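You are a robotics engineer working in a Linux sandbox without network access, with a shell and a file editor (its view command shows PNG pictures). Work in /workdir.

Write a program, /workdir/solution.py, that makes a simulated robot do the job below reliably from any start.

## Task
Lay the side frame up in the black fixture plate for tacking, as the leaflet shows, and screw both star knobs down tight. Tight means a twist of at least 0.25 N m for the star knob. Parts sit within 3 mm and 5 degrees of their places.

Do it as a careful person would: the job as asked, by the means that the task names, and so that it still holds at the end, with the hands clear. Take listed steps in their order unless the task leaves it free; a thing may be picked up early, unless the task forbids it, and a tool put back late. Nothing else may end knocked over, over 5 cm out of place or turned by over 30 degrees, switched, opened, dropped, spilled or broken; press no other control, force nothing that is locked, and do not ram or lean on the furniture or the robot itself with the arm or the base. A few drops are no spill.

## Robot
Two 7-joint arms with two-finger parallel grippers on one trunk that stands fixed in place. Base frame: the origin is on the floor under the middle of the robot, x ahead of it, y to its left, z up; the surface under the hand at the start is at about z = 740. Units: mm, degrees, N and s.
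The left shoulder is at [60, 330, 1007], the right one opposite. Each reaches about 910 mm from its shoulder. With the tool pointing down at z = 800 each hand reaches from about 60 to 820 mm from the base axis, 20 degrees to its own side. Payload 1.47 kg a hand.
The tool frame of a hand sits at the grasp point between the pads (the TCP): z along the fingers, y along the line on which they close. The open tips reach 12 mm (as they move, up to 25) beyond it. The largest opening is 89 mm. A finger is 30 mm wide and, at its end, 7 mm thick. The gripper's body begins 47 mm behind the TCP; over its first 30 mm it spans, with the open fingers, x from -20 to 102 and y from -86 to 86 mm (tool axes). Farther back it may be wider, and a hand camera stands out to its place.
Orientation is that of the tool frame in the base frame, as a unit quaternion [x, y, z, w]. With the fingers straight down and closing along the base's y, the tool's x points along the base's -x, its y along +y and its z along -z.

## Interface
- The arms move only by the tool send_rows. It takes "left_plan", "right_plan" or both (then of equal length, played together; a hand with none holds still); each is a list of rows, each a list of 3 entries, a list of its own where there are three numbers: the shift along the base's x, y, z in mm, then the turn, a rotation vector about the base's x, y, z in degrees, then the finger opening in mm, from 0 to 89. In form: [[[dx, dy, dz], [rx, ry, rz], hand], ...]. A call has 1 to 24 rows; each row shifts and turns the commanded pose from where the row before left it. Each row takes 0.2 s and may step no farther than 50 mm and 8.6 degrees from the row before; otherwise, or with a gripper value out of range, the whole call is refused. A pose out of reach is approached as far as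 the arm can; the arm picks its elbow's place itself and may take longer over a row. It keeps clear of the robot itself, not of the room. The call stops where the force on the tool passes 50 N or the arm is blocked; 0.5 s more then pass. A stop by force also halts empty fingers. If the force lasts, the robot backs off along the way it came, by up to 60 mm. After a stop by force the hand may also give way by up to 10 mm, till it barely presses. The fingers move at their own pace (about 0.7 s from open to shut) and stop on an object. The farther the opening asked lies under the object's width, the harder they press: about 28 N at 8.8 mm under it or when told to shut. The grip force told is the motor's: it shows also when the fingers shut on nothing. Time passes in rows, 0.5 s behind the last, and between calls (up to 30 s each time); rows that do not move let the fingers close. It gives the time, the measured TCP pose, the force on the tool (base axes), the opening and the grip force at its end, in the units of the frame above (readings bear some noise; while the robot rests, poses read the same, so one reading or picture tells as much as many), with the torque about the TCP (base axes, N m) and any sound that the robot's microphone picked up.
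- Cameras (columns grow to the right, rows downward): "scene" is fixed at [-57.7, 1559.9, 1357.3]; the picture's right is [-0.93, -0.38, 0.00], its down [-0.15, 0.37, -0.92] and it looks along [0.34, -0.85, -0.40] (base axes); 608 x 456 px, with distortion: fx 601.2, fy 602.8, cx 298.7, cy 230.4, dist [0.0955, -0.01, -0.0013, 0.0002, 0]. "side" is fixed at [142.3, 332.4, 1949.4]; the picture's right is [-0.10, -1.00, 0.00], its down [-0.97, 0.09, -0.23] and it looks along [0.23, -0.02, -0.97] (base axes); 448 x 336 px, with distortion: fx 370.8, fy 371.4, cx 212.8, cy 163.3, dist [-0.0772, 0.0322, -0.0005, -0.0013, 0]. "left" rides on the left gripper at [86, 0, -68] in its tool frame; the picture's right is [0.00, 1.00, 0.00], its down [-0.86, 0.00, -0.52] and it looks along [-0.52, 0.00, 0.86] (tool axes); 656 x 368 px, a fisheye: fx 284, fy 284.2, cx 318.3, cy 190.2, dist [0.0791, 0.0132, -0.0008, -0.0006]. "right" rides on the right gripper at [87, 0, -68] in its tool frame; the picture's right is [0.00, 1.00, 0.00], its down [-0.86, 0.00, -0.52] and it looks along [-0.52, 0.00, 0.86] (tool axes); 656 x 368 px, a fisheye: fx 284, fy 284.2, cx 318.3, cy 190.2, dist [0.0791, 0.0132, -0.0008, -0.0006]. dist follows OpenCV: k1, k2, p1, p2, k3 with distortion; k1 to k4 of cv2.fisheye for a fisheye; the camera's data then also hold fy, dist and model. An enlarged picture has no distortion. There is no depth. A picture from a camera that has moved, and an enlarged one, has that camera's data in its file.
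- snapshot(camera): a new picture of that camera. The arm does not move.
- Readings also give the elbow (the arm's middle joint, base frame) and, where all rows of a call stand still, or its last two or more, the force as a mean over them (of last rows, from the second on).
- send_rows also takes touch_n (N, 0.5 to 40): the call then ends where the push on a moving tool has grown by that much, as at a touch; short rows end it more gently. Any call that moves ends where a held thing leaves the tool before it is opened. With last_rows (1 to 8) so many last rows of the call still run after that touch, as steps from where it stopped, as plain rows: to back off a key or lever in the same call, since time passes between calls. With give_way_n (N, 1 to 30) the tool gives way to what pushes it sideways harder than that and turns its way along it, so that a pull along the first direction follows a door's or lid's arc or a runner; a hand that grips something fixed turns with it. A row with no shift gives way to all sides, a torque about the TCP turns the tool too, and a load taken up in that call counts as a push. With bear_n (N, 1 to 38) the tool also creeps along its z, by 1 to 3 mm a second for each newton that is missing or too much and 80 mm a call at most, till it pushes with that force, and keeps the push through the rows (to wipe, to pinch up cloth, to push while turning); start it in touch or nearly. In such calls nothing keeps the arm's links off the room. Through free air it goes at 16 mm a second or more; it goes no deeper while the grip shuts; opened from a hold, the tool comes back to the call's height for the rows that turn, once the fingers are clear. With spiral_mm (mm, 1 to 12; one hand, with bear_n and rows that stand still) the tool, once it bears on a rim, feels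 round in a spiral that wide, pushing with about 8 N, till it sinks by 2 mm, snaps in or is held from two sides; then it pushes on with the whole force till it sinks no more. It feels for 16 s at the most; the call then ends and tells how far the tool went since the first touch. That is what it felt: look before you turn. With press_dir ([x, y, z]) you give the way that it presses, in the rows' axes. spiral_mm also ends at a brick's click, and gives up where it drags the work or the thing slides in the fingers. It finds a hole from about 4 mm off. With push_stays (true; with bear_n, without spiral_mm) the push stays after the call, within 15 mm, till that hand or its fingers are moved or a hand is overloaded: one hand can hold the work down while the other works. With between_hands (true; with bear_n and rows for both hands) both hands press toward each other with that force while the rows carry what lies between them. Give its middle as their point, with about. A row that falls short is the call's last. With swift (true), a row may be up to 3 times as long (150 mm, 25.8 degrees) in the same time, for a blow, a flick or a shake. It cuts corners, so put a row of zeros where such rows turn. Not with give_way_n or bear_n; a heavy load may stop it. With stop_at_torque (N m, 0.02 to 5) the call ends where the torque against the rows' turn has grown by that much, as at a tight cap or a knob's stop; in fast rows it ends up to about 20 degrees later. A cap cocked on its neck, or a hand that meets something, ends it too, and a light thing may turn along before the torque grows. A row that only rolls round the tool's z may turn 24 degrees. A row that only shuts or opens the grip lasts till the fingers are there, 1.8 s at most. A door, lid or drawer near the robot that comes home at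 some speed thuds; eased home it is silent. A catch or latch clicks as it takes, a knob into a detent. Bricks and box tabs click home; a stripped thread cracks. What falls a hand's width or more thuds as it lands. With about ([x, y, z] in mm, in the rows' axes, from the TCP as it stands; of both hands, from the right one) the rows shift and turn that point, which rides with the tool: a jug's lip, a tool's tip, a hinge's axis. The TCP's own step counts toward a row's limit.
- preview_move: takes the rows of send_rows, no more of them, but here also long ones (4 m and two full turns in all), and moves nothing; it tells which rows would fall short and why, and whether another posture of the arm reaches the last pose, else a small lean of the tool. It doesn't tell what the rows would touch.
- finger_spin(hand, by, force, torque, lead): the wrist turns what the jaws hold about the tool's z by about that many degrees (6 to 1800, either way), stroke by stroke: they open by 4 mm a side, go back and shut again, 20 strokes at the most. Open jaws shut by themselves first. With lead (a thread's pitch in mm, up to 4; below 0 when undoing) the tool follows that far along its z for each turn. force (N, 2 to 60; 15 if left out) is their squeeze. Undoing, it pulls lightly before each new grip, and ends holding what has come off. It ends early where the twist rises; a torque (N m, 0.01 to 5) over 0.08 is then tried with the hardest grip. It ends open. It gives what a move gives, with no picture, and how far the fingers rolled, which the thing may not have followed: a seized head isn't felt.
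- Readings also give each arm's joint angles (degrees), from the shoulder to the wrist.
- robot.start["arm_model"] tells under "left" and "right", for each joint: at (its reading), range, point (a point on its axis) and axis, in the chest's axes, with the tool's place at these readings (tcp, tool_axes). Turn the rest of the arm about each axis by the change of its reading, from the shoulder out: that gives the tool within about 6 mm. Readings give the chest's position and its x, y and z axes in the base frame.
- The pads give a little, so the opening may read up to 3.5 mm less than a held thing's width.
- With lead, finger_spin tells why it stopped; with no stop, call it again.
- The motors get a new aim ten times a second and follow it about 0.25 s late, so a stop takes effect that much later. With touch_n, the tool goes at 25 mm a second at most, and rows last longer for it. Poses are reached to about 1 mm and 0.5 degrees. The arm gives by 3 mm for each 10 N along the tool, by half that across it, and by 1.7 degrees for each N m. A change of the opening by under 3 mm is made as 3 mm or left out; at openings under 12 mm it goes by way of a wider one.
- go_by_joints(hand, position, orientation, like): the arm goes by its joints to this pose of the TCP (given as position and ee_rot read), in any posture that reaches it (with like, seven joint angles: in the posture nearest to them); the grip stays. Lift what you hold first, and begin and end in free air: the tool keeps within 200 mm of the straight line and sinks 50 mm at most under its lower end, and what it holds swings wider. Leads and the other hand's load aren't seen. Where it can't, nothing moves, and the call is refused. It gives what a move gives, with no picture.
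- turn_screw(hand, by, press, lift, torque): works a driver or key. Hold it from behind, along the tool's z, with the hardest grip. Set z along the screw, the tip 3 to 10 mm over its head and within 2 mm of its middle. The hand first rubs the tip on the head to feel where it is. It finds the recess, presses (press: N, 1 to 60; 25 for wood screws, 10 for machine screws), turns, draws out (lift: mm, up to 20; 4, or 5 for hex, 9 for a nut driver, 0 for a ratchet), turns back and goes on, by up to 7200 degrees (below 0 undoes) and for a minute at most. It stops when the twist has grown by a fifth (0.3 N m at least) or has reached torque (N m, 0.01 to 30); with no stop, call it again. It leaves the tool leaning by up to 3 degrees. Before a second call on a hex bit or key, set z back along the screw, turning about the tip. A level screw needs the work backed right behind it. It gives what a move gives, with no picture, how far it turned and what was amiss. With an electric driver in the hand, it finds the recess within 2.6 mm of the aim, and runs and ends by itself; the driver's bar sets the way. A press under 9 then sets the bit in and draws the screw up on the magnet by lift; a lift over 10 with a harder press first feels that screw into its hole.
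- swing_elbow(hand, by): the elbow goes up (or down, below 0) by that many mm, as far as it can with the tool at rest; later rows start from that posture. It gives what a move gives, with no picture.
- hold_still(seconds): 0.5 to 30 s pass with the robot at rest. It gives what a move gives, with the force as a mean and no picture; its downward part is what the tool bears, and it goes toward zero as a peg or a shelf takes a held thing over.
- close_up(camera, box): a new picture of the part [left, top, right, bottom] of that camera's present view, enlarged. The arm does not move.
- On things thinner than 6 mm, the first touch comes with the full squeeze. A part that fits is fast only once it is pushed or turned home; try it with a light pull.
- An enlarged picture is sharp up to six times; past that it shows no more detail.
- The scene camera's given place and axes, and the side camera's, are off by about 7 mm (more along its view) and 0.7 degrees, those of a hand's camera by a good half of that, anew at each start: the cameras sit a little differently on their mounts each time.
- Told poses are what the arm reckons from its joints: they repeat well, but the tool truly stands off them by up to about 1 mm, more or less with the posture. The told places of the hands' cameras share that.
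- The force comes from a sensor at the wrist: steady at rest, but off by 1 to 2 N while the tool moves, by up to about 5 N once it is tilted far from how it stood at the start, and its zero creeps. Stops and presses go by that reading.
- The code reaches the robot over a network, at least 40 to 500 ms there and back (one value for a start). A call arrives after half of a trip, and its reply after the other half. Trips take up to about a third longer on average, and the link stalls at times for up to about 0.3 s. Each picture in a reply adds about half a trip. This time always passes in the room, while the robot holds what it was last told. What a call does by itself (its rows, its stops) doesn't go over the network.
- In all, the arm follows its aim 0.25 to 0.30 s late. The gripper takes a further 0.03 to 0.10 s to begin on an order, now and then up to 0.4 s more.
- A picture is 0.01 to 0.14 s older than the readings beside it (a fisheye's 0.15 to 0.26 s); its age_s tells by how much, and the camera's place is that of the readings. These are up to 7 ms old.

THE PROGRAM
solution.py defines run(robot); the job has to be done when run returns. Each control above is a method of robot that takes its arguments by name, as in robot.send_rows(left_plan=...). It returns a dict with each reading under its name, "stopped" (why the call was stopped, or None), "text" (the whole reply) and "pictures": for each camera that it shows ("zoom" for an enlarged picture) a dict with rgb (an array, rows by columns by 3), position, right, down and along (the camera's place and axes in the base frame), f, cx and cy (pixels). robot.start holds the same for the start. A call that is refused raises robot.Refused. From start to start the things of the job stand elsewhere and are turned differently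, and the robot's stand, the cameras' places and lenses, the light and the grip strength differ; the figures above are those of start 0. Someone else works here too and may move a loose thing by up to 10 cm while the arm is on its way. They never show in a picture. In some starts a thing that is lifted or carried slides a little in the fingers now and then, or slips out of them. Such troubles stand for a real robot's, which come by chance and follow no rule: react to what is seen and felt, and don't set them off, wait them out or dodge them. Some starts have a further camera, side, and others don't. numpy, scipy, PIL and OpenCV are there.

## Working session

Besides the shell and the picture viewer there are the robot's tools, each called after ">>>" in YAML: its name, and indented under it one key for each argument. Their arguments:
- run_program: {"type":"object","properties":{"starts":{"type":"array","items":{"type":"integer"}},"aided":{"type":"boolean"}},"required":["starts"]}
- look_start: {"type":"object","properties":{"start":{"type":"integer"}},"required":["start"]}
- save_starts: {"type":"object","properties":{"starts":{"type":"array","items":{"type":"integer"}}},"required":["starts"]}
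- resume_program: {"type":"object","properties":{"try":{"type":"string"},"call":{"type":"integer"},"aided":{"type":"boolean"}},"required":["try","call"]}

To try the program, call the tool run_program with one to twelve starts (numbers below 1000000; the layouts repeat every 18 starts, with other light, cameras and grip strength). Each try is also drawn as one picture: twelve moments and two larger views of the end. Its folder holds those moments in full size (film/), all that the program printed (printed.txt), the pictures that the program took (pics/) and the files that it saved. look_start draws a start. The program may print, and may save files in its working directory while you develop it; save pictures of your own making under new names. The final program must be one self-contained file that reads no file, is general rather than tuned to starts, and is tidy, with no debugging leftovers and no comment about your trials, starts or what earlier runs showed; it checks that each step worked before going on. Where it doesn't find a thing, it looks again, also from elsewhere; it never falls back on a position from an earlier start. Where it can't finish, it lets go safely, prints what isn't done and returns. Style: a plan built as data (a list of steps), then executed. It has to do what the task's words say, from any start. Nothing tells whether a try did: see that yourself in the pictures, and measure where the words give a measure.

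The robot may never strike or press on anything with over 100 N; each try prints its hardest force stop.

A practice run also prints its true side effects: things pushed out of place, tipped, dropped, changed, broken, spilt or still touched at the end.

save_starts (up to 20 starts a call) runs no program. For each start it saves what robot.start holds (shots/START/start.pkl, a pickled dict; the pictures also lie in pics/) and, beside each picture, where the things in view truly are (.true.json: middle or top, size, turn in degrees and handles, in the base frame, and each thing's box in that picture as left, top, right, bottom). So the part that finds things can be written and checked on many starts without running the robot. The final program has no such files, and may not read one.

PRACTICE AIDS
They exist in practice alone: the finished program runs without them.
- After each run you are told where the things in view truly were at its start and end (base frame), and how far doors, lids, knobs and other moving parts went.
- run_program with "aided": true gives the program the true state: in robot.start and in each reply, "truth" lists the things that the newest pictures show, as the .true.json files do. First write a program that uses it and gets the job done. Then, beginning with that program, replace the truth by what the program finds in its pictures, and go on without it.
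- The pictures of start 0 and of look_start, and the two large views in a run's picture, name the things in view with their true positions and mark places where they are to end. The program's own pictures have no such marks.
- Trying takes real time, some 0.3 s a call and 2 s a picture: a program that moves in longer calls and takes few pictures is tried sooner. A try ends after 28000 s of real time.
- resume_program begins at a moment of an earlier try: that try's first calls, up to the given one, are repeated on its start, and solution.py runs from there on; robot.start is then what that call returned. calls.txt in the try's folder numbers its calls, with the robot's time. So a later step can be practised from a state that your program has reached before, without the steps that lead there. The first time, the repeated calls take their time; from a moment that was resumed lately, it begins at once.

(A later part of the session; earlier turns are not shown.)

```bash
            seat for seat in seats if relief.lift(apply(seat, points)) < 0
            and all(within(self.bench.outline, corner) > 30 for corner in apply(seat, part.shape.solids[0]))
            and finger_room(part, seat @ grip, relief)[0] == 0 and can_work_at(self.left, seat @ grip, relief)), 200))

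    def aside_move(self, thing):
        """Sets a thing down where it is easy to take; a fallen pin is stood up, if the hand can lean enough."""
        seats = self.free_seats(HANDLING[thing.shape], thing)
        move = self.move_to(thing, lambda hand: seats)
        if thing.shape is FALLEN_PIN:
            upright = [seat @ inverse(TOPPLED) for seat in self.free_seats(PINS, thing)]
            standing = self.move_to(thing, lambda hand: upright)
            move = standing if cost_of(standing) < cost_of(move) + 2 * AWKWARD else move
        return move and replace(move, cost=move.cost + DETOUR)

    def ease(self, thing, without=(), adding=()):
        """The cost of taking the thing, if the bench were so changed."""
        relief = self.bench.relief([thing, *without], adding)
        return min(cost_of(next(picks(hand, thing, relief), None)) for hand in self.hands)

    def hemmed_in_later(self, step):
        """A part that is easy to take now, but will not be once the frame stands beside it."""
        plate = apply(self.plates[self.left], PLATE.solids[0][:4])[:, :2]
        for thing in self.bench.loose:
            earlier = list(takewhile(lambda other: other.part.shape is not thing.shape, PLAN))
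            near = max(within(plate, corner) for corner in apply(thing.pose, thing.shape.corners)) > -45
            if near and step in earlier and thing.shape is not FALLEN_PIN:
                gone = [other for other in self.bench.loose if other.shape in {done.part.shape for done in earlier}]
                later = self.ease(thing, gone, self.built(earlier))
                if later > AWKWARD and self.ease(thing) < min(later - DETOUR, 2 * AWKWARD):
                    return thing
        return None

    def clearing_moves(self, thing):
        """Moves that set aside a neighbour of the thing, each with the cost of taking the thing afterwards."""
        for other in self.bench.loose:
            if 0 < apart(other.pose, thing.pose) < other.shape.radius + thing.shape.radius + 40:
                after = self.ease(thing, [other])
                move = after < self.ease(thing) - DETOUR and self.aside_move(other)
                if move:
                    yield replace(move, cost=move.cost + after)

    def choose(self, step, things):
        """The move that takes one of the things to the step's place, or else prepares that."""
        move = cheapest(self.direct_move(step, thing) for thing in things)
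        if cost_of(move) > AWKWARD:
            move = cheapest([move] + [self.aside_move(thing) for thing in things if not (move and thing.set_aside)])
        if cost_of(move) > AWKWARD + DETOUR:
            move = cheapest([move] + [other for thing in things for other in self.clearing_moves(thing)])
        return move


class Job(Planner):
    """Carries the steps out."""

    def __init__(self, robot):
        super().__init__(robot)
        self.placed = {}  # for each step the thing in its place, and the hand that put it there
        self.tight = set()

    def pick(self, move):
        hand, thing, relief = self.use(move.hand), move.thing, self.bench.relief()
        hand.snags.append(thing.pose @ move.reach)
        rise = max(55, relief.lift(apply(thing.pose @ move.reach, hand_cloud(Hand.WIDE, move.opening))))
        hand.travel(raised(thing.pose @ move.reach, rise), relief)
        self.refit(hand.look(), thing, 4)
        goal = thing.pose @ move.reach
        hand.move(raised(goal, rise))
        hand.set_fingers(move.opening)
        hand.feel(goal, 8)
        if hand.pose[2, 3] > goal[2, 3] + 3:
            raise Trouble(f"the fingers met something on their way to the {thing.shape.name}")
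        hand.settle(goal)
        self.bench.forget(thing)
        hand.grasp(HANDLING[thing.shape], goal, move.grip)

    def put(self, hand, seat, entry):
        """Brings the held part over its seat and feels it home."""
        hand.travel(hand.holding_at(raised(seat, entry + 22)), self.bench.relief())
        for _ in range(3):
            over = hand.holding_at(raised(seat, entry + 10))
            hand.move(over)
            hand.settle(over)
            if hand.lower(seat):
                return
            if entry:
                hand.feel_round()
                if hand.lower(seat):
                    return
            hand.move(raised(hand.pose, entry + 14 - hand.height_over(seat)), 10)
        raise Trouble(f"the {hand.part.shape.name} did not go home")

    def let_go(self, move):
        """Leaves the held part on its seat; a knob is first screwed down."""
        hand, step, thing = move.hand, move.step, Thing(move.thing.shape, move.seat, set_aside=True)
        if lean(thing.pose) > 45:
            thing = Thing(PIN, thing.pose @ TOPPLED, set_aside=True)
        (self.bench.fixed if step else self.bench.loose).append(thing)
        if step:
            self.placed[step] = thing, hand
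        if step and step.travel:
            thing.pose = self.plates[hand] @ raised(step.place, -step.travel)
            hand.screw_down((thing.pose @ move.grip)[2, 3])
            self.tight.add(step)
        hand.release(move.release)
        hand.snags.clear()
        hand.rise(self.bench.relief())

    def fetch(self, step):
        """Makes one move towards having the step's part in its place."""
        if not self.known(step.part, self.bench.loose):
            self.search()
        hemmed_in = self.hemmed_in_later(step)
        move = hemmed_in and self.aside_move(hemmed_in) or self.choose(step, self.known(step.part, self.bench.loose))
        if move:
            self.inspect(move)
            move = self.choose(step, [move.thing]) if move.step else self.aside_move(move.thing)
        if not move:
            raise Trouble(f"no {step.part.shape.name} can be taken")
        relief = self.bench.relief()
        self.pick(move)
        move.hand.rise(relief)
        self.put(move.hand, move.seat, step.part.entry if move.step else 0)
        self.let_go(move)

    def check(self, step):
        """Tells whether the part sits in its place; if it lies askew or is not tight, it is set right."""
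        thing, hand = self.placed[step]
        shape, seat = thing.shape, self.plates[hand] @ raised(step.place, -step.travel)
        seen = self.sight(self.use(hand), shape, seat)
        if seen is None:
            self.bench.forget(self.placed.pop(step)[0])
            self.tight.discard(step)
            raise Lost(f"the {shape.name} is not in its place", seat)
        turned = abs(heading(inverse(seat) @ seen)) if shape.period > 60 else 0
        if apart(seen, seat) < 2.6 and turned < 3.5 and (step in self.tight or not step.travel):
            return True
        thing.pose = raised(seen, step.travel / 2)
        seat = thing.pose if shape.period <= 60 else seat
        move = best_move(hand, thing, [seat], self.bench.relief(without=[thing]), step)
        if move is None:
            raise Trouble(f"the {shape.name} cannot be set right")
        self.pick(move)
        if not step.travel:
            hand.feel(hand.holding_at(seat), 10, 1)
        self.let_go(move)
        return False

    def set_down(self, hand):
        """Lays what the hand holds on a free place of the bench."""
        thing, grip = Thing(hand.part.shape, hand.pose @ hand.held), inverse(hand.held)
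        relief, seats = self.bench.relief(), self.free_seats(hand.part, thing)
        hand.rise(relief)
        for seat in seats:
            crowding, release = finger_room(hand.part, seat @ grip, relief)
            if crowding < DETOUR and can_work_at(hand, seat @ grip, relief):
                self.put(hand, seat, 0)
                self.let_go(Move(0, hand, thing, grip, grip, release, seat, release))
                return
        raise Trouble(f"there is no place to set the {thing.shape.name} down")

    def free_hand(self):
        hand = self.working
        if hand.part:
            self.set_down(hand)
        elif hand.opening < hand.gap - 3:
            hand.release(min(hand.gap + 11, Hand.WIDE))
        hand.rise(self.bench.relief())

    def carry_out(self, step):
        near = None
        for _ in range(12):
            try:
                self.free_hand()
                if near is not None:
                    self.search(near)
                    near = None
                if step not in self.placed:
                    self.fetch(step)
                if step in self.placed and self.check(step):
                    return
            except Trouble as trouble:
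                print(f"{step}: {trouble}")
                near = trouble.where if isinstance(trouble, Lost) else near
        raise Trouble(f"too many tries at the {step}")

    def stand_clear(self):
        with suppress(Trouble):
            self.free_hand()
        with suppress(Trouble):
            self.working.park(self.bench.relief())


def run(robot):
    job, steps = Job(robot), PLAN + LOOK_OVER
    try:
        job.survey()
        while steps:
            job.carry_out(steps[0])
            steps = steps[1:]
    except Trouble as trouble:
        print(f"Stopped: {trouble}. Not done:", ", ".join(map(str, dict.fromkeys(steps))))
    job.stand_clear()
E
python3 - <<'E'
import sys; sys.path.insert(0,'/workdir')
from ed import sub
sub('a_geom.py','from dataclasses import dataclass','from dataclasses import dataclass, replace')
sub('a_geom.py','import islice, product','import islice, product, takewhile')
sub('b_parts.py','''    shape: Shape
    pose: np.ndarray
''','''    shape: Shape
    pose: np.ndarray
    set_aside: bool = False
''')
s=open('/workdir/src/z_debug.py').read()
s=s[:s.index('_wrap(Job, "attempt"')]
s=s.replace('"F", h.force,','"F", r[h.side + "_wrist_force"],').replace('(r.get("stopped") or "")[:90])','(r.get("stopped") or "")[:90], *([f"SOUND {r[k]}" for k in r if "sound" in k and r[k]]))')
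s=s.replace('("refit", "measure_load", "check")','("refit", "measure_slide", "sight")')
s=s.replace('''_vi = View.__init__''','''_send = Hand.send
def _s(h, poses, **o):
    r = _send(h, poses, **o)
    if not r and "bear_n" not in o and distance(h.pose, poses[-1]) >= 5: dbg("SHORT", _p(poses[-1]), len(poses), repr(_state["text"][:260]))
    return r
Hand.send = _s
_vi = View.__init__''').replace('_state["calls"] += 1\n    try','_state["calls"] += 1; _state["text"] = r.get("text", "")\n    try')
s+='''_wrap(Job, "carry_out", lambda j, s: dbg("STEP", s))
_ti = Trouble.__init__
def _t(e, m, *a): Exception.__init__(e, m); dbg("TROUBLE", m)
Trouble.__init__ = _t
def _m(j, r): dbg("MOVE", r.thing.shape.name, r.hand.side, "direct" if r.step else "ASIDE", round(r.cost, 1), "pick", _p(r.thing.pose @ r.reach), r.opening, "put", _p(r.seat @ r.grip), r.release)
_wrap(Job, "pick", _m)
_wrap(Hand, "lower", None, lambda x, r, h, seat: dbg("LOWER", h.part.shape.name, r, "off", _six(inverse(seat) @ h.pose @ h.held)))
_wrap(Hand, "screw_down", lambda *a: _state["calls"], lambda x, r, h, f: dbg("SCREW", _state["calls"] - x, h.pose[2, 3] - f))
def _state_dump(j):
    dbg("SURVEY", [_p(p) for p in j.plates.values()], [h.mount for h in j.hands], {p.shape.name: j.missing(p) for p in STOCK if j.missing(p)})
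    _pk.dump(dict(fixed=[(t.shape.name, t.pose) for t in j.bench.fixed], loose=[(t.shape.name, t.pose) for t in j.bench.loose], outline=j.bench.outline,
                  plates=list(j.plates.values()), mounts=[h.mount for h in j.hands], start={k: v for k, v in j.left.robot.start.items() if k != "pictures"}), open("bench.pkl", "wb"))
_wrap(Scout, "survey", None, lambda x, r, j: _state_dump(j))
_scores = []
_examine = examine
def examine(*a):
    r = _examine(*a); _scores.append(round(float(r[0]), 2)); return r
_wrap(Bench, "find", lambda *a: _scores.clear(), lambda x, r, b, v, s, *a: dbg("FIND", s.name, a[-1], [tuple(np.round(_p(t.pose)[[0, 1, 3]]).tolist()) for t in r], sorted(_scores)[::-1][:6]))
_wrap(Bench, "strike_off", lambda b, v: list(b.loose), lambda x, r, b, v: [dbg("STRUCK", t.shape.name, _p(t.pose)) for t in x if t not in b.loose])
_run = run
def run(robot):
    try: _run(robot)
    except Exception:
        dbg(_tb.format_exc()); print("CRASH", _tb.format_exc()[-400:])
'''
open('/workdir/src/z_debug.py','w').write(s)
E
cd /workdir; ./build.sh
cat > t18.py <<'E'
# offline planner: plays the plan on a surveyed bench with ideal moves, checks routes
exec(open('/workdir/dev.py').read())
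SH={s.name:s for s in list(globals().values()) if isinstance(s,Shape)}
class Fake:
    class Refused(Exception): pass
def job_from(path):
    d=pickle.load(open(path,'rb')); r=Fake(); r.start=d['start']; j=Job(r)
    j.bench.fixed=[Thing(SH[n],p) for n,p in d['fixed']]; j.bench.loose=[Thing(SH[n],p) for n,p in d['loose']]
    j.bench.outline=np.array(d['outline']).reshape(-1,2); j.plates=dict(zip(j.hands,d['plates'])); return j
def P(p): return np.round(np.r_[p[:3,3],heading(p),lean(p)]).astype(int)
def send(h,poses,**o):
    for a,b in zip([h.pose]+poses,poses):
        assert np.linalg.norm(a[:3,3]-b[:3,3])<50 and np.linalg.norm(turn_of(b@inverse(a)))<8.6
    h.pose=poses[-1]; q=h.chain.solve(h.pose); h.gap=h.opening if not h.part else h.gap
    h.joints=q if q is not None else np.r_[h.joints[:6],h.chain.roll_for(h.pose)]; h.joints[2]=0
    return ''
Hand.send=send
Hand.look=lambda h:(h.set_fingers(89) if not h.part else None)
def shut(h,part): h.gap=part.width; h.opening=0
Hand.shut_on=shut; Hand.screw_down=lambda h,f:None
Hand.lower=lambda h,seat:(setattr(h,'pose',h.holding_at(seat)),True)[1]
Scout.refit=lambda *a:None; Bench.strike_off=lambda *a:False
def sight(j,hand,shape,seat):
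    hand.look_at(apply(seat,[0,0,shape.level]),190+0.55*shape.radius,j.bench.relief(),heading(hand.pose),20); return seat
Scout.sight=sight
_pick=Job.pick
def pick(j,m):
    if m.cost>15 or not m.step or m.hand is j.right: print('  ',m.thing.shape.name,m.hand.side,'direct' if m.step else 'ASIDE',round(m.cost,1),P(m.thing.pose@m.reach),m.opening,P(m.seat@m.grip))
    _pick(j,m)
Job.pick=pick
def play(j,steps=PLAN):
    t=time.time()
    j.left.pose=pointing_down(300,640,1070,130); j.left.send([j.left.pose])
    j.right.pose=pointing_down(450,-200,1050,180); j.right.send([j.right.pose])
    try:
        for s in steps: j.carry_out(s)
        j.stand_clear()
    except Trouble as e: print('FAILED',e)
    print('  time',round(time.time()-t))
if __name__=='__main__':
    for run_ in sys.argv[1:]:
        print(run_); play(job_from(f'runs/{run_}/bench.pkl'))
E
(python3 t18.py 016_start{1,2,4} > tmp/o1.txt 2>&1 & python3 t18.py 016_start{5,6,7} > tmp/o2.txt 2>&1; wait); cat tmp/o1.txt tmp/o2.txt | cut -c1-170
```

```text
1482 /workdir/solution.py
016_start1
   cross tube right direct 8.6 [ 390 -306  784 -157    0] 51 [ 457  110  817 -180    0]
   gusset right direct 14.7 [292 283 770 -57   0] 15 [389 143 843 -45   0]
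   collar right direct 13.2 [ 207  340  767 -120    0] 36 [ 457  188  854 -150    0]
   star knob left ASIDE 27.3 [316  76 772 177   0] 49.3 [269 125 772 180   0]
  time 76
016_start2
   gusset right direct 10.6 [231 236 770 -80   0] 15 [399 133 843 135   0]
   collar right direct 14.7 [314 329 767   0   0] 36 [449 188 854   0   0]
   star knob right ASIDE 25.7 [265 348 774 -88  10] 49.3 [ 274  124  774 -120   10]
  time 77
016_start4
   pin right direct 8.1 [ 644 -263  803  180    0] 21 [ 527  110  810 -150    0]
   clamp bar left direct 18.3 [636 -86 770  92  10] 28 [603 313 843 180  10]
   clamp bar left ASIDE 35.6 [784 -84 771 130  40] 33 [513 -79 771 120  40]
  time 77
016_start5
   cross tube right direct 14.4 [ 717 -335  787 -177   12] 51 [ 531  149  820 -180   12]
   cross tube right direct 9.2 [ 428 -385  784 -119    0] 51 [555   9 817   0   0]
  time 80
016_start6
   star knob left ASIDE 23.9 [ 230  393  776 -120   20] 49.3 [ 402  503  776 -120   20]
  time 40
016_start7
   gusset right direct 14.8 [262 255 770 -43   0] 15 [396 131 843 135   0]
   star knob left ASIDE 22.8 [287 379 774 -25  10] 49.3 [327 525 774   0  10]
  time 77
```

```bash
cd /workdir && ls && wc -l src/*.py
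```

```text
build.sh
dev.py
ed.py
m0.py
m1.py
m2.py
m3.py
m4.py
mont.py
pics
runs
seg.sh
shots
solution.py
src
start0
t1.py
t10.py
t11.py
t12.py
t13.py
t14.py
t15.py
t16.py
t17.py
t18.py
t2.py
t3.py
t4.py
t5.py
t6.py
t7.py
t8.py
t9.py
tmp
tr.py
x1.py
x2.py
x3.py
x4.py
x5.py
x6.py
xlib.py
  105 src/a_geom.py
  106 src/b_parts.py
  275 src/c_view.py
   91 src/d_kin.py
  270 src/e_hand.py
   58 src/f_bench.py
  140 src/g_plan.py
  357 src/h_job.py
   80 src/z_debug.py
 1482 total
```

```bash
cd /workdir && cat src/a_geom.py src/b_parts.py
```

```text
"""Lays the side frame up in the fixture plate and screws both star knobs down.

The hand cameras survey the bench and are calibrated on the plate. Each part is
then looked at closely, gripped, measured in the fingers over its place, felt
home and checked. The left hand places everything; what it cannot take straight
from above is first set down within its reach. Units: mm, degrees, N.
"""
from contextlib import suppress
from dataclasses import dataclass, replace
from functools import cached_property, lru_cache
from itertools import islice, product, takewhile

import cv2
import numpy as np
from scipy import ndimage
from scipy.optimize import least_squares
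from scipy.spatial.transform import Rotation

BENCH = 740.0
PLATE_TOP = BENCH + 25.0
FRAME_TOP = BENCH + 73.0
THREAD_PITCH = 1.5


class Trouble(Exception):
    """A step did not work; it may be tried again."""


class Lost(Trouble):
    """A part is not where it was thought to be, but probably near that pose."""

    def __init__(self, message, where):
        super().__init__(message)
        self.where = where[:3, 3]


# ---------------------------------------------------------------- geometry

def frame(x=0.0, y=0.0, z=0.0, yaw=0.0, pitch=0.0, roll=0.0):
    """A 4 x 4 pose: turned about x, then y, then z, then shifted."""
    pose = np.eye(4)
    if yaw or pitch or roll:
        pose[:3, :3] = Rotation.from_euler("ZYX", [yaw, pitch, roll], degrees=True).as_matrix()
    pose[:3, 3] = x, y, z
    return pose


def nudge(six):
    """The pose given by a shift and a rotation vector."""
    pose = np.eye(4)
    pose[:3, :3] = Rotation.from_rotvec(six[3:], degrees=True).as_matrix()
    pose[:3, 3] = six[:3]
    return pose


def turn_of(matrix):
    return Rotation.from_matrix(matrix[:3, :3]).as_rotvec(degrees=True)


def apply(pose, points):
    return np.asarray(points, float) @ pose[:3, :3].T + pose[:3, 3]


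def raised(pose, height):
    return frame(z=height) @ pose


def between(start, goal, share):
    step = inverse(start) @ goal
    return start @ nudge(share * np.r_[step[:3, 3], turn_of(step)])


def heading(pose):
    """The turn about the vertical, read from the pose's y axis."""
    return np.degrees(np.arctan2(-pose[0, 1], pose[1, 1]))


def lean(pose):
    """The angle between the pose's z axis and the vertical, up or down."""
    return np.degrees(np.arccos(min(1.0, abs(pose[2, 2]))))


def wrap(angle, period=360.0):
    return (angle + period / 2) % period - period / 2


def apart(a, b):
    """The level distance between two poses."""
    return np.linalg.norm(a[:2, 3] - b[:2, 3])


def distance(a, b):
    """How far two poses differ, with a degree counted as two millimetres."""
    return np.linalg.norm(np.r_[a[:3, 3] - b[:3, 3], 2 * turn_of(inverse(a) @ b)])


inverse = np.linalg.inv
DOWN = frame(pitch=180)


def pointing_down(x, y, z, yaw, tilt=0.0):
    """A tool pose; a positive tilt lifts the camera and turns its view downward."""
    return frame(x, y, z, yaw) @ DOWN @ frame(pitch=tilt)



# ---------------------------------------------------------------- parts

def oblong(length, width, x=0.0, y=0.0):
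    return np.array([[-1, -1], [1, -1], [1, 1], [-1, 1]]) * [length / 2, width / 2] + [x, y]


def disc(radius, x=0.0, y=0.0, count=24):
    """A polygon whose sides touch the circle."""
    angle = np.arange(count) * 2 * np.pi / count
    return radius / np.cos(np.pi / count) * np.c_[np.cos(angle), np.sin(angle)] + [x, y]


def rim(outline, z, side=0, pose=np.eye(4)):
    """Edge points of an outline, each with its direction and the way from which it shows.

    It shows from above (side 0), or only where the wall under it faces the
    camera (1) or is turned away from it (-1).
    """
    rows = []
    for a, b in zip(outline, np.roll(outline, -1, axis=0)):
        length = np.linalg.norm(b - a)
        dx, dy = (b - a) / length
        facing = [side * dy, -side * dx, 0] if side else [0, 0, 1]
        count = int(np.clip(length / 3, 1, 24))
        rows += [[[*(a + (b - a) * (k + 0.5) / count), z], [dx, dy, 0], facing] for k in range(count)]
    return moved(pose, np.array(rows))


def moved(pose, edges):
    edges = edges @ pose[:3, :3].T
    edges[:, 0] += pose[:3, 3]
    return edges


def prism(outline, bottom, top):
    return np.array([[x, y, z] for z in (bottom, top) for x, y in outline])


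@dataclass(eq=False)
class Shape:
    """How a thing looks and what room it takes; its origin lies on what it stands on."""
    name: str
    colour: str
    level: float             # height of the faces that show this colour from above
    faces: list              # their outlines; one that lies inside another is a hole
    edges: list
    solids: list
    period: float = 180.0    # the turn after which it looks the same; 0 if it is round

    def __post_init__(self):
        self.edges = np.vstack(self.edges)
        self.corners = np.vstack(self.solids)
        self.radius = np.linalg.norm(self.corners[:, :2], axis=1).max()


@dataclass(eq=False)
class Thing:
    shape: Shape
    pose: np.ndarray
    set_aside: bool = False


SEATS = (140, 0, -140)
STUDS = (62, -62)
CORNERS = ((1, 1), (1, -1), (-1, 1), (-1, -1))
PLATE = Shape(
    "fixture plate", "yellow", 33, [oblong(80, 44, 0, y) for y in SEATS],
    [rim(oblong(230, 380), 25, -1)] + [rim(oblong(80, 41, 0, y), 33) for y in SEATS]
    + [rim(disc(6.25, x, y, 12), 25) for x in (80, -80) for y in range(-140, 141, 70)],
    [prism(oblong(230, 380), 0, 25)] + [prism(oblong(80, 41, 0, y), 25, 33) for y in SEATS]
    + [prism(oblong(36, 54, 0, y), 25, 45) for y in SEATS]
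    + [prism(disc(7, 102 * x, 177 * y, 8), 25, 32) for x, y in CORNERS]
    + [prism(disc(radius, 0, y, 8), 25, top) for y in STUDS for radius, top in ((10, 34), (5, 109))])
RACK = Shape("pin rack", "blue", 20, [oblong(190, 30)], [rim(oblong(190, 30), 20)],
             [prism(oblong(190, 30), 0, 23)])
LEAFLET = Shape("leaflet", "metal", 8, [oblong(10, 420, 5)],
                [rim(oblong(297, 420, 148.5), 0, pose=frame(pitch=-61))],
                [prism(oblong(220 - z / 2.1, 430, 105 + z / 4.2), 0, z + 10) for z in range(0, 270, 10)])
COLUMN = Shape("arm's column", "", 0, [], [rim(disc(52), 0)], [prism(disc(52), 0, 360)])

PIN = Shape("pin", "metal", 26, [disc(11)], [rim(disc(10.75), 26), rim(disc(2.5, count=12), 84)],
            [prism(disc(11, count=8), 0, 26), prism(disc(5, count=8), 26, 84)], 0)
PROFILE = np.array([[-22, -5.7], [-4, -5.7], [-4, -10.8], [4, -10.8], [4, -4.8], [54, -4.8], [62, -2.3]])
FALLEN_PIN = Shape("fallen pin", "metal", 10, [oblong(17, 9, -13), oblong(7, 19), oblong(52, 7, 31)],
                   [rim(np.vstack([PROFILE, PROFILE[::-1] * [1, -1]]), 0, pose=frame(z=11.4, pitch=6.8))],
                   [prism(oblong(85, 12, 20), 0, 19), prism(oblong(10, 22), 0, 22)], 360)
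TOPPLED = frame(z=11.4, pitch=96.8) @ frame(z=-22)  # the pin's own frame in that of the fallen pin
RAIL = Shape("rail", "metal", 40, [oblong(318, 36)],
             [rim(oblong(317.4, 36), 40), rim(disc(5.36, 140), 40), rim(disc(5.36, -140), 40)],
             [prism(oblong(320, 40), 0, 40)])
TUBE = Shape("cross tube", "metal", 40, [oblong(117, 36)], [rim(oblong(116.4, 36), 40)],
             [prism(oblong(119, 40), 0, 40)])
BLANK = np.array([[-20, -20], [60, -20], [60, -12], [-12, 60], [-20, 60]]) @ frame(yaw=-45)[:2, :2].T
GUSSET = Shape("gusset", "metal", 3, [BLANK, disc(5.4)],
               [rim(BLANK, 3), rim(disc(5.4), 3), rim(oblong(4, 70, 31.9), 22)],
               [prism(BLANK, 0, 3), prism(oblong(4, 70, 31.9), 0, 22)], 360)
BAR = Shape("clamp bar", "red", 14, [oblong(190, 22), disc(5.5)],
            [rim(oblong(190, 22), 14), rim(disc(5.5), 14)], [prism(oblong(190, 22), 0, 14)])
COLLAR = Shape("collar", "yellow", 12, [disc(12.2)],
               [rim(disc(12.1), 12), rim(disc(5.9), 12)], [prism(disc(12.5, count=8), 0, 12)], 0)
STAR = disc(1, count=48) * (19.2 + 1.8 * np.cos(np.arange(48) * np.pi / 4))[:, None]
KNOB = Shape("star knob", "yellow", 24, [disc(5)],
             [rim(disc(5), 24), rim(STAR, 23, -1), rim(STAR, 11, 1)],
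             [prism(disc(20.5, count=12), 0, 24)], 60)
```

```bash
cd /workdir && cat src/c_view.py src/d_kin.py
```

```text
# ---------------------------------------------------------------- pictures

EYE = frame(86, 0, -68)
GREEN = np.array([80.0, 125.0, 100.0])


def fingertip(opening):
    """How far the tips reach beyond the TCP."""
    return np.interp(opening, [0, 20, 40, 60, 75, 89], [24.5, 25.2, 24, 21, 17, 12])


def gripper(opening):
    """The hand as boxes in the tool frame: fingers, links and body, then four that its camera cannot see."""
    tip, half = fingertip(opening), opening / 2
    steps = [(30, 7, 0, 9), (30, 13, 9, 40), (30, 18, 40, 48)]
    steps += [(30 if k < 2 else 16, 18 + (34 - opening / 9) * (k + 1) / 4, 48 + (4 + opening / 21) * k, 90)
              for k in range(4)]
    boxes = [prism(oblong(wide, thick, 0, side * (half + thick / 2)), tip - back, tip - front)
             for side in (1, -1) for wide, thick, front, back in steps]
    return boxes + [prism(oblong(60, 104, 5), -120, -47),
                    prism(oblong(30, 50, 83), -100, -64), prism(oblong(76, 50, 73), -110, -76),
                    prism(oblong(30, 70, -42), -120, -80), prism(oblong(100, 100), -290, -120)]


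def ramp(value, low, high):
    return np.clip((value - low) / (high - low), 0, 1)


def sample(image, pixels):
    pixels = pixels.astype(np.float32)
    return cv2.remap(image, pixels[..., 0], pixels[..., 1], cv2.INTER_LINEAR)


class View:
    """An enlarged picture of a hand camera, with the place that it was taken from."""

    def __init__(self, picture, tool, opening, mount):
        self.rgb = picture["rgb"].astype(np.float32)
        self.focal, self.centre = picture["f"], np.array([picture["cx"], picture["cy"]])
        self.told = frame(*picture["position"])
        axes = np.transpose([picture["right"], picture["down"], picture["along"]])
        self.told[:3, :3] = Rotation.from_matrix(axes).as_matrix()
        self.tool, self.opening = tool, opening
        self.tone = cv2.GaussianBlur(16 * np.sqrt(self.rgb + 4), (0, 0), 0.8)
        self.remount(mount)

    def remount(self, mount):
        """Applies the error of the camera's seat on the hand, and masks the hand out."""
        self.pose = self.mounted(mount)
        clear = np.pad(np.ones(np.subtract(self.rgb.shape[:2], 8), np.float32), 4)
        for box in gripper(self.opening)[:-4]:
            box = np.c_[box[:, :2], np.maximum(box[:, 2], -70)]
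            outline = cv2.convexHull(self.project(apply(self.tool, box)).astype(np.int32))
            cv2.fillConvexPoly(clear, outline, 0)
        self.clear = clear

    def mounted(self, mount):
        eye = self.tool @ EYE
        return eye @ nudge(mount) @ inverse(eye) @ self.told

    def project(self, points, pose=None):
        pose = self.pose if pose is None else pose
        local = (points - pose[:3, 3]) @ pose[:3, :3]
        return local[..., :2] / np.maximum(local[..., 2:], 5) * self.focal + self.centre

    def scale(self, pose):
        """Pixels to the millimetre at this pose."""
        return self.focal / np.linalg.norm(pose[:3, 3] - self.pose[:3, 3])

    def trace(self, edges):
        """The edges' pixels, their normals in the picture, and which of them are in sight."""
        pixels = self.project(edges[:, 0])
        along = self.project(edges[:, 0] + 0.1 * edges[:, 1]) - pixels
        along /= np.maximum(np.linalg.norm(along, axis=1, keepdims=True), 1e-9)
        shown = np.sum((self.pose[:3, 3] - edges[:, 0]) * edges[:, 2], axis=1) > 0
        return pixels, along[:, ::-1] * [1, -1], shown & (sample(self.clear, pixels[None])[0] > 0.9)

    def match(self, edges, reach):
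        """The pixels to which the edges snap within reach, their normals, and which were found."""
        pixels, normals, shown = self.trace(edges)
        steps = np.arange(-reach - 1, reach + 1.1, 0.5)
        lines = pixels[:, None] + steps[:, None] * normals[:, None]
        profile = sum(sample(self.tone, lines + k * normals[:, None, ::-1] * [1, -1]) for k in (-1.5, 0, 1.5))
        slope, steps = np.linalg.norm(profile[:, 2:] - profile[:, :-2], axis=2) / 3, steps[1:-1]
        best = np.argmax((slope * np.exp(-0.5 * (steps / reach) ** 2))[:, 1:-1], axis=1) + 1
        before, peak, after = (slope[np.arange(len(best)), best + k] for k in (-1, 0, 1))
        found = shown & (peak >= before) & (peak >= after) & (peak > 5)
        offset = steps[best] + 0.25 * found * (before - after) / np.minimum(before - 2 * peak + after, -1e-6)
        return pixels + offset[:, None] * normals, normals, found

    def contrast(self, edges, poses):
        """How well the edges lie on the picture's own, for each of many poses."""
        pixels = self.project(np.einsum("pij,ej->pei", poses[:, :3, :3], edges[:, 0]) + poses[:, None, :3, 3])
        _, normals, shown = self.trace(moved(poses[len(poses) // 2], edges))
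        slope = np.linalg.norm(sample(self.tone, pixels + 1.5 * normals)
                               - sample(self.tone, pixels - 1.5 * normals), axis=2)
        return np.sum(slope / (slope + 30) * (sample(self.clear, pixels) > 0.9) * shown, axis=1)

    @cached_property
    def colours(self):
        """Soft masks of the colours, after balancing the picture on the green bench."""
        rgb = cv2.GaussianBlur(self.rgb, (0, 0), 0.8) + 6
        r, g, b = np.moveaxis(rgb, 2, 0)
        glare = ramp(np.minimum(r, g), 235, 255)
        bench = (g > 1.22 * r) & (g > 1.04 * b) & (b > 0.8 * r) & (g > 45)
        if bench.mean() > 0.02:
            tint = GREEN / np.median(rgb[bench], axis=0)
            rgb = rgb * (tint + (tint[1] - tint) * ramp(rgb.min(axis=2, keepdims=True), 215, 250))
        r, g, b = np.moveaxis(np.log(rgb), 2, 0)
        r, b = r - g, b - g
        grey = ramp(r, -0.30, -0.18) * ramp(r, 0.28, 0.18) * ramp(b, -0.40, -0.28) * ramp(b, 0.32, 0.2)
        return {"metal": grey * ramp(np.exp(g), 85, 125),
                "red": ramp(r, 0.2, 0.36) * ramp(np.exp(g + r), 40, 60) * ramp(b, -0.5, -0.3),
                "yellow": ramp(b - 0.3 * glare, -0.35, -0.6) * ramp(r, -0.3, -0.15) * ramp(np.exp(g), 50, 80),
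                "blue": ramp(b, 0.25, 0.45),
                "green": ramp(r, -0.22, -0.32) * ramp(b, 0.1, -0.02),
                "glare": glare}


def fit(views, edges, pose, spread, about=None):
    """Moves a pose till its edges lie on the pictures' edges.

    spread tells how far it may shift along and turn about the axes of the frame
    about (its own, if none is given).
    """
    about = pose if about is None else about
    spread, back = np.array(spread, float), inverse(about) @ pose
    free = np.flatnonzero(spread)
    arm = np.linalg.norm(moved(back, edges)[:, 0], axis=1).mean()
    counts = np.minimum(spread * np.repeat([1, np.radians(arm)], 3) * views[0].scale(pose) // 2.5, 9).astype(int)
    grid = np.array(list(product(*(np.arange(-n, n + 1) * s / max(n, 1) for n, s in zip(counts, spread)))))
    poses = np.tile(np.eye(4), (len(grid), 1, 1))
    poses[:, :3, :3], poses[:, :3, 3] = Rotation.from_rotvec(grid[:, 3:], degrees=True).as_matrix(), grid[:, :3]
    score = sum(view.contrast(edges, about @ poses @ back) for view in views)
    six = grid[np.argmax(score * (1 - 0.03 * np.sum((grid[:, free] / spread[free]) ** 2, axis=1)))]

    def posed(values):
        six[free] = values
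        return about @ nudge(six) @ back

    def misses(values, matches):
        points = apply(posed(values), edges[:, 0])
        return np.concatenate([values / spread[free]] + [
            np.sum((view.project(points) - pixels) * normals, axis=1)[found]
            for view, (pixels, normals, found) in zip(views, matches)])

    values = six[free]
    for reach in (4, 2.5, 2):
        matches = [view.match(moved(posed(values), edges), reach) for view in views]
        values = least_squares(misses, values, args=(matches,), loss="cauchy", f_scale=reach / 4, max_nfev=12).x
    return posed(values)


def support(views, edges, pose):
    """The share of the edges in sight that the pictures bear out, and the share that is in sight."""
    edges = moved(pose, edges)
    shown = np.array([view.trace(edges)[2] for view in views])
    borne = []
    for view in views:
        pixels, _, found = view.match(edges, 3)
        misses = np.linalg.norm(pixels - view.project(edges[:, 0]), axis=1)
        borne.append(found & (misses < max(1.2, 0.65 * view.scale(pose))))
    return np.sum(borne) / max(shown.sum(), 1), shown.any(axis=0).mean()


class Chart:
    """A level grid over a part of the bench; rows run along x, columns along y."""

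    def __init__(self, low, high, step=1.5):
        self.low, self.step = np.array(low, float), step
        self.size = tuple(np.ceil((high - self.low) / step).astype(int))

    def cells(self, points):
        return (np.asarray(points)[..., :2] - self.low) / self.step

    def paint(self, image, points, value):
        outline = cv2.convexHull(np.round(16 * self.cells(points)[:, ::-1]).astype(np.int32))
        return cv2.fillConvexPoly(image, outline, float(value), cv2.LINE_8, 4)

    def picture(self, views, colour, z):
        """The colour's mask as all views together show it at this height, and where they show anything."""
        points = np.dstack([*(np.indices(self.size) * self.step + self.low[:, None, None]), np.full(self.size, z)])
        total, weight = np.zeros((2, *self.size), np.float32)
        for view in views:
            pixels, eye = view.project(points), view.pose[:3, 3]
            steep = (eye[2] - z) / np.linalg.norm(points - eye, axis=2)
            share = sample(view.clear, pixels) * steep ** 8
            if colour != "metal":
                share *= 1 - 0.95 * sample(view.colours["glare"], pixels)
            total += share * sample(view.colours[colour], pixels)
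            weight += share
        return total / np.maximum(weight, 1e-6), weight > 1e-3


def stencil(shape, yaw, step):
    """Weights that give the mean over the shape's faces less the mean over a band round them."""
    half = np.ceil((np.linalg.norm(np.vstack(shape.faces), axis=1).max() + 8) / step) * step
    chart = Chart([-half] * 2, np.full(2, half + step / 2), step / 3)
    inside = np.zeros(np.add(chart.size, 1), np.float32)
    for face in shape.faces:
        outline = face @ frame(yaw=yaw)[:2, :2].T + step / 3
        inside = np.abs(inside - chart.paint(np.zeros_like(inside), outline, 1))
    outside = cv2.distanceTransform((inside == 0).astype(np.uint8), cv2.DIST_L2, 3) * step / 3
    band = ((outside > 1) & (outside < 6)).astype(np.float32)
    count = int(round(2 * half / step)) + 1
    weights = cv2.resize(inside / inside.sum() - band / band.sum(), (count, count), interpolation=cv2.INTER_AREA)
    return 2 * weights / np.abs(weights).sum()


def candidates(views, shape, chart, base, taken):
    """Poses at which the views show the shape's colour in its outline, best first."""
    mask, _ = chart.picture(views, shape.colour, base + shape.level)
    for outline in taken:
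        chart.paint(mask, outline, 0)
    turns = wrap(np.arange(0, shape.period, np.degrees(7 / shape.radius)), shape.period) if shape.period > 60 else [0]
    best, best_turn = np.full((2, *chart.size), -1, np.float32)
    for turn in turns:
        score = cv2.filter2D(mask, -1, stencil(shape, turn, chart.step), borderType=cv2.BORDER_CONSTANT)
        best_turn[score > best] = turn
        best = np.maximum(best, score)
    peaks = np.argwhere((best == ndimage.maximum_filter(best, 13)) & (best > 0.3))
    return sorted(((float(best[i, j]), frame(*(chart.low + chart.step * np.array([i, j])), base, best_turn[i, j]))
                   for i, j in peaks), key=lambda peak: -peak[0])


def calibrate(views, plate):
    """The plate's pose, and the error of the camera's seat that makes all views of it agree."""
    def posed(values):
        return plate @ frame(values[0], values[1], 0, values[2])

    def misses(values, matches):
        points = apply(posed(values), PLATE.edges[:, 0])
        return np.concatenate([values[3:] / [6, 6, 6, 0.6, 0.6, 0.6]] + [
            np.sum((view.project(points, view.mounted(values[3:])) - pixels) * normals, axis=1)[found]
            for view, (pixels, normals, found) in zip(views, matches)])

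    values = np.zeros(9)
    for spread, reach in ((16, 8), (12, 6), (6, 4), (3, 3), (1, 2)):
        poses = [fit([view], PLATE.edges, posed(values), [spread, spread, 0, 0, 0, spread / 8]) for view in views]
        poses = [fit([view], PLATE.edges, pose, [2, 2, spread, 0, 0, 0]) for view, pose in zip(views, poses)]
        matches = [view.match(moved(pose, PLATE.edges), reach) for view, pose in zip(views, poses)]
        values = least_squares(misses, values, args=(matches,), loss="cauchy", f_scale=reach / 2.5).x
        for view in views:
            view.remount(values[3:])
    return posed(values), values[3:]


def likeness(view, shape, pose):
    """How much one view shows of the shape's colour inside its outline and not round it."""
    weights = stencil(shape, heading(pose), 1.5)
    half = 0.75 * (len(weights) - 1)
    chart = Chart(pose[:2, 3] - half, pose[:2, 3] + half + 0.75)
    return np.sum(weights * chart.picture([view], shape.colour, pose[2, 3] + shape.level)[0])


def leeway(shape, shift):
    """The spread for a fit of a thing that lies flat and is known to within shift."""
    turn = 0 if not shape.period else 30 if shape.period == 60 else np.degrees(1.3 * shift / shape.radius)
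    return [shift, shift, 0, 0, 0, turn]


def examine(views, shape, pose):
    """The pose as the best of the nearest views shows it, and how sure that is (0 to 1)."""
    def worth(view):
        ray = view.pose[:3, 3] - pose[:3, 3]
        return view.trace(moved(pose, shape.edges))[2].mean() * ray[2] / np.linalg.norm(ray)

    results = []
    for view in sorted(views, key=worth)[-3:]:
        fitted = fit([view], shape.edges, pose, leeway(shape, 5))
        borne, shown = support([view], shape.edges, fitted)
        results.append((borne * min(1, shown / 0.55) * min(1, likeness(view, shape, fitted) / 0.7), fitted))
    return max(results, key=lambda result: result[0])

# ---------------------------------------------------------------- arms

class Chain:
    """An arm's kinematics, solved with the elbow straight up."""
    WRIST = np.array([0, 0, -247.0])
    NEAREST, FARTHEST = 212.0, 722.0

    def __init__(self, start, side):
        model = start["arm_model"][side]
        chest = frame(*start["chest position"])
        self.at = np.array(model["at"])
        self.points = apply(chest, model["point"])
        self.axes = np.array(model["axis"]) / np.linalg.norm(model["axis"], axis=1)[:, None]
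        self.limits = np.array(model["range"]) + [[10, -10], [5, -5], [10, -10], [33, -9],
                                                  [60, -60], [105, -50], [17, -17]]
        self.tool = frame(*apply(chest, model["tcp"]))
        self.tool[:3, :3] = Rotation.from_matrix(np.transpose(model["tool_axes"])).as_matrix()
        self.shoulder = self.points[0]
        self.sense = 1 if side == "left" else -1

    def forward(self, joints):
        """The tool's pose and the Jacobian (mm and radians)."""
        turns = Rotation.from_rotvec(self.axes * (joints - self.at)[:, None], degrees=True).as_matrix()
        rot, shift, axes, points = np.eye(3), np.zeros(3), [], []
        for turn, axis, point in zip(turns, self.axes, self.points):
            axes.append(rot @ axis)
            points.append(rot @ point + shift)
            rot = rot @ turn
            shift = points[-1] - rot @ point
        pose = frame(*(rot @ self.tool[:3, 3] + shift))
        pose[:3, :3] = rot @ self.tool[:3, :3]
        return pose, np.c_[np.cross(axes, pose[:3, 3] - points), axes].T

    def polar(self, point):
        """Bearing and level distance from the shoulder."""
        x, y = point[:2] - self.shoulder[:2]
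        return np.degrees(np.arctan2(y, x)), np.hypot(x, y)

    def around(self, bearing, radius):
        return self.shoulder[:2] + radius * frame(yaw=bearing)[:2, 0]

    def roll_for(self, pose):
        """About the last joint's angle at this pose."""
        return wrap(self.sense * (heading(pose) - self.polar(apply(pose, self.WRIST))[0]) - 180)

    def headroom(self, pose):
        """How far the tool can rise from this pose; below 0 if the pose is out of reach."""
        wrist = apply(pose, self.WRIST)
        radius = self.polar(wrist)[1]
        if not self.NEAREST <= radius <= self.FARTHEST:
            return -1
        height, span = wrist[2] - self.shoulder[2], np.sqrt(self.FARTHEST ** 2 - radius ** 2)
        return span - height if height > -span else -1

    def solve(self, pose):
        """Joint angles that reach the pose well within their ranges, or None."""
        if self.headroom(pose) < 0:
            return None
        joints = np.array([-self.sense * self.polar(apply(pose, self.WRIST))[0], 0, 0, 110, 0, 60, self.roll_for(pose)])
        free = [0, 1, 3, 4, 5, 6]
        scale = np.array([1, 1, 1, 300, 300, 300.0])
        for _ in range(25):
            now, jacobian = self.forward(joints)
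            error = np.r_[pose[:3, 3] - now[:3, 3], np.radians(turn_of(pose @ inverse(now)))] * scale
            if np.linalg.norm(error) < 0.5:
                within = (joints >= self.limits[:, 0]) & (joints <= self.limits[:, 1])
                return joints if within.all() else None
            jacobian = jacobian[:, free] * scale[:, None]
            step = np.degrees(np.linalg.solve(jacobian.T @ jacobian + 50 * np.eye(6), jacobian.T @ error))
            joints[free] += step * min(1, 25 / max(np.abs(step).max(), 1e-9))
        return None

    def arc(self, start, goal, roll, pull):
        """Poses that take the wrist round the shoulder, turning the way the last joint allows."""
        ends = np.array([self.polar(apply(pose, self.WRIST)) for pose in (start, goal)])
        swing, stretch = ends[1] - ends[0]
        expected = swing + self.sense * (self.roll_for(goal) - roll)
        yaw = expected + wrap(heading(goal) - heading(start) - expected)
        tip = turn_of(inverse(frame(yaw=yaw) @ start) @ goal)
        length = np.linalg.norm([np.radians(swing) * ends[:, 1].max(), abs(stretch) + np.pi * abs(pull),
                                 goal[2, 3] - start[2, 3], 4 * np.linalg.norm(tip), 5.9 * yaw])
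        poses = []
        for t in np.linspace(0, 1, int(length / 46) + 2):
            pose = frame(yaw=yaw * t) @ start @ nudge(np.r_[0, 0, 0, tip * t])
            wrist = self.around(*ends[0] + [swing * t, stretch * t - pull * np.sin(np.pi * t)])
            pose[:2, 3] += wrist - apply(pose, self.WRIST)[:2]
            pose[2, 3] = start[2, 3] + (goal[2, 3] - start[2, 3]) * t
            poses.append(pose)
        return poses
```

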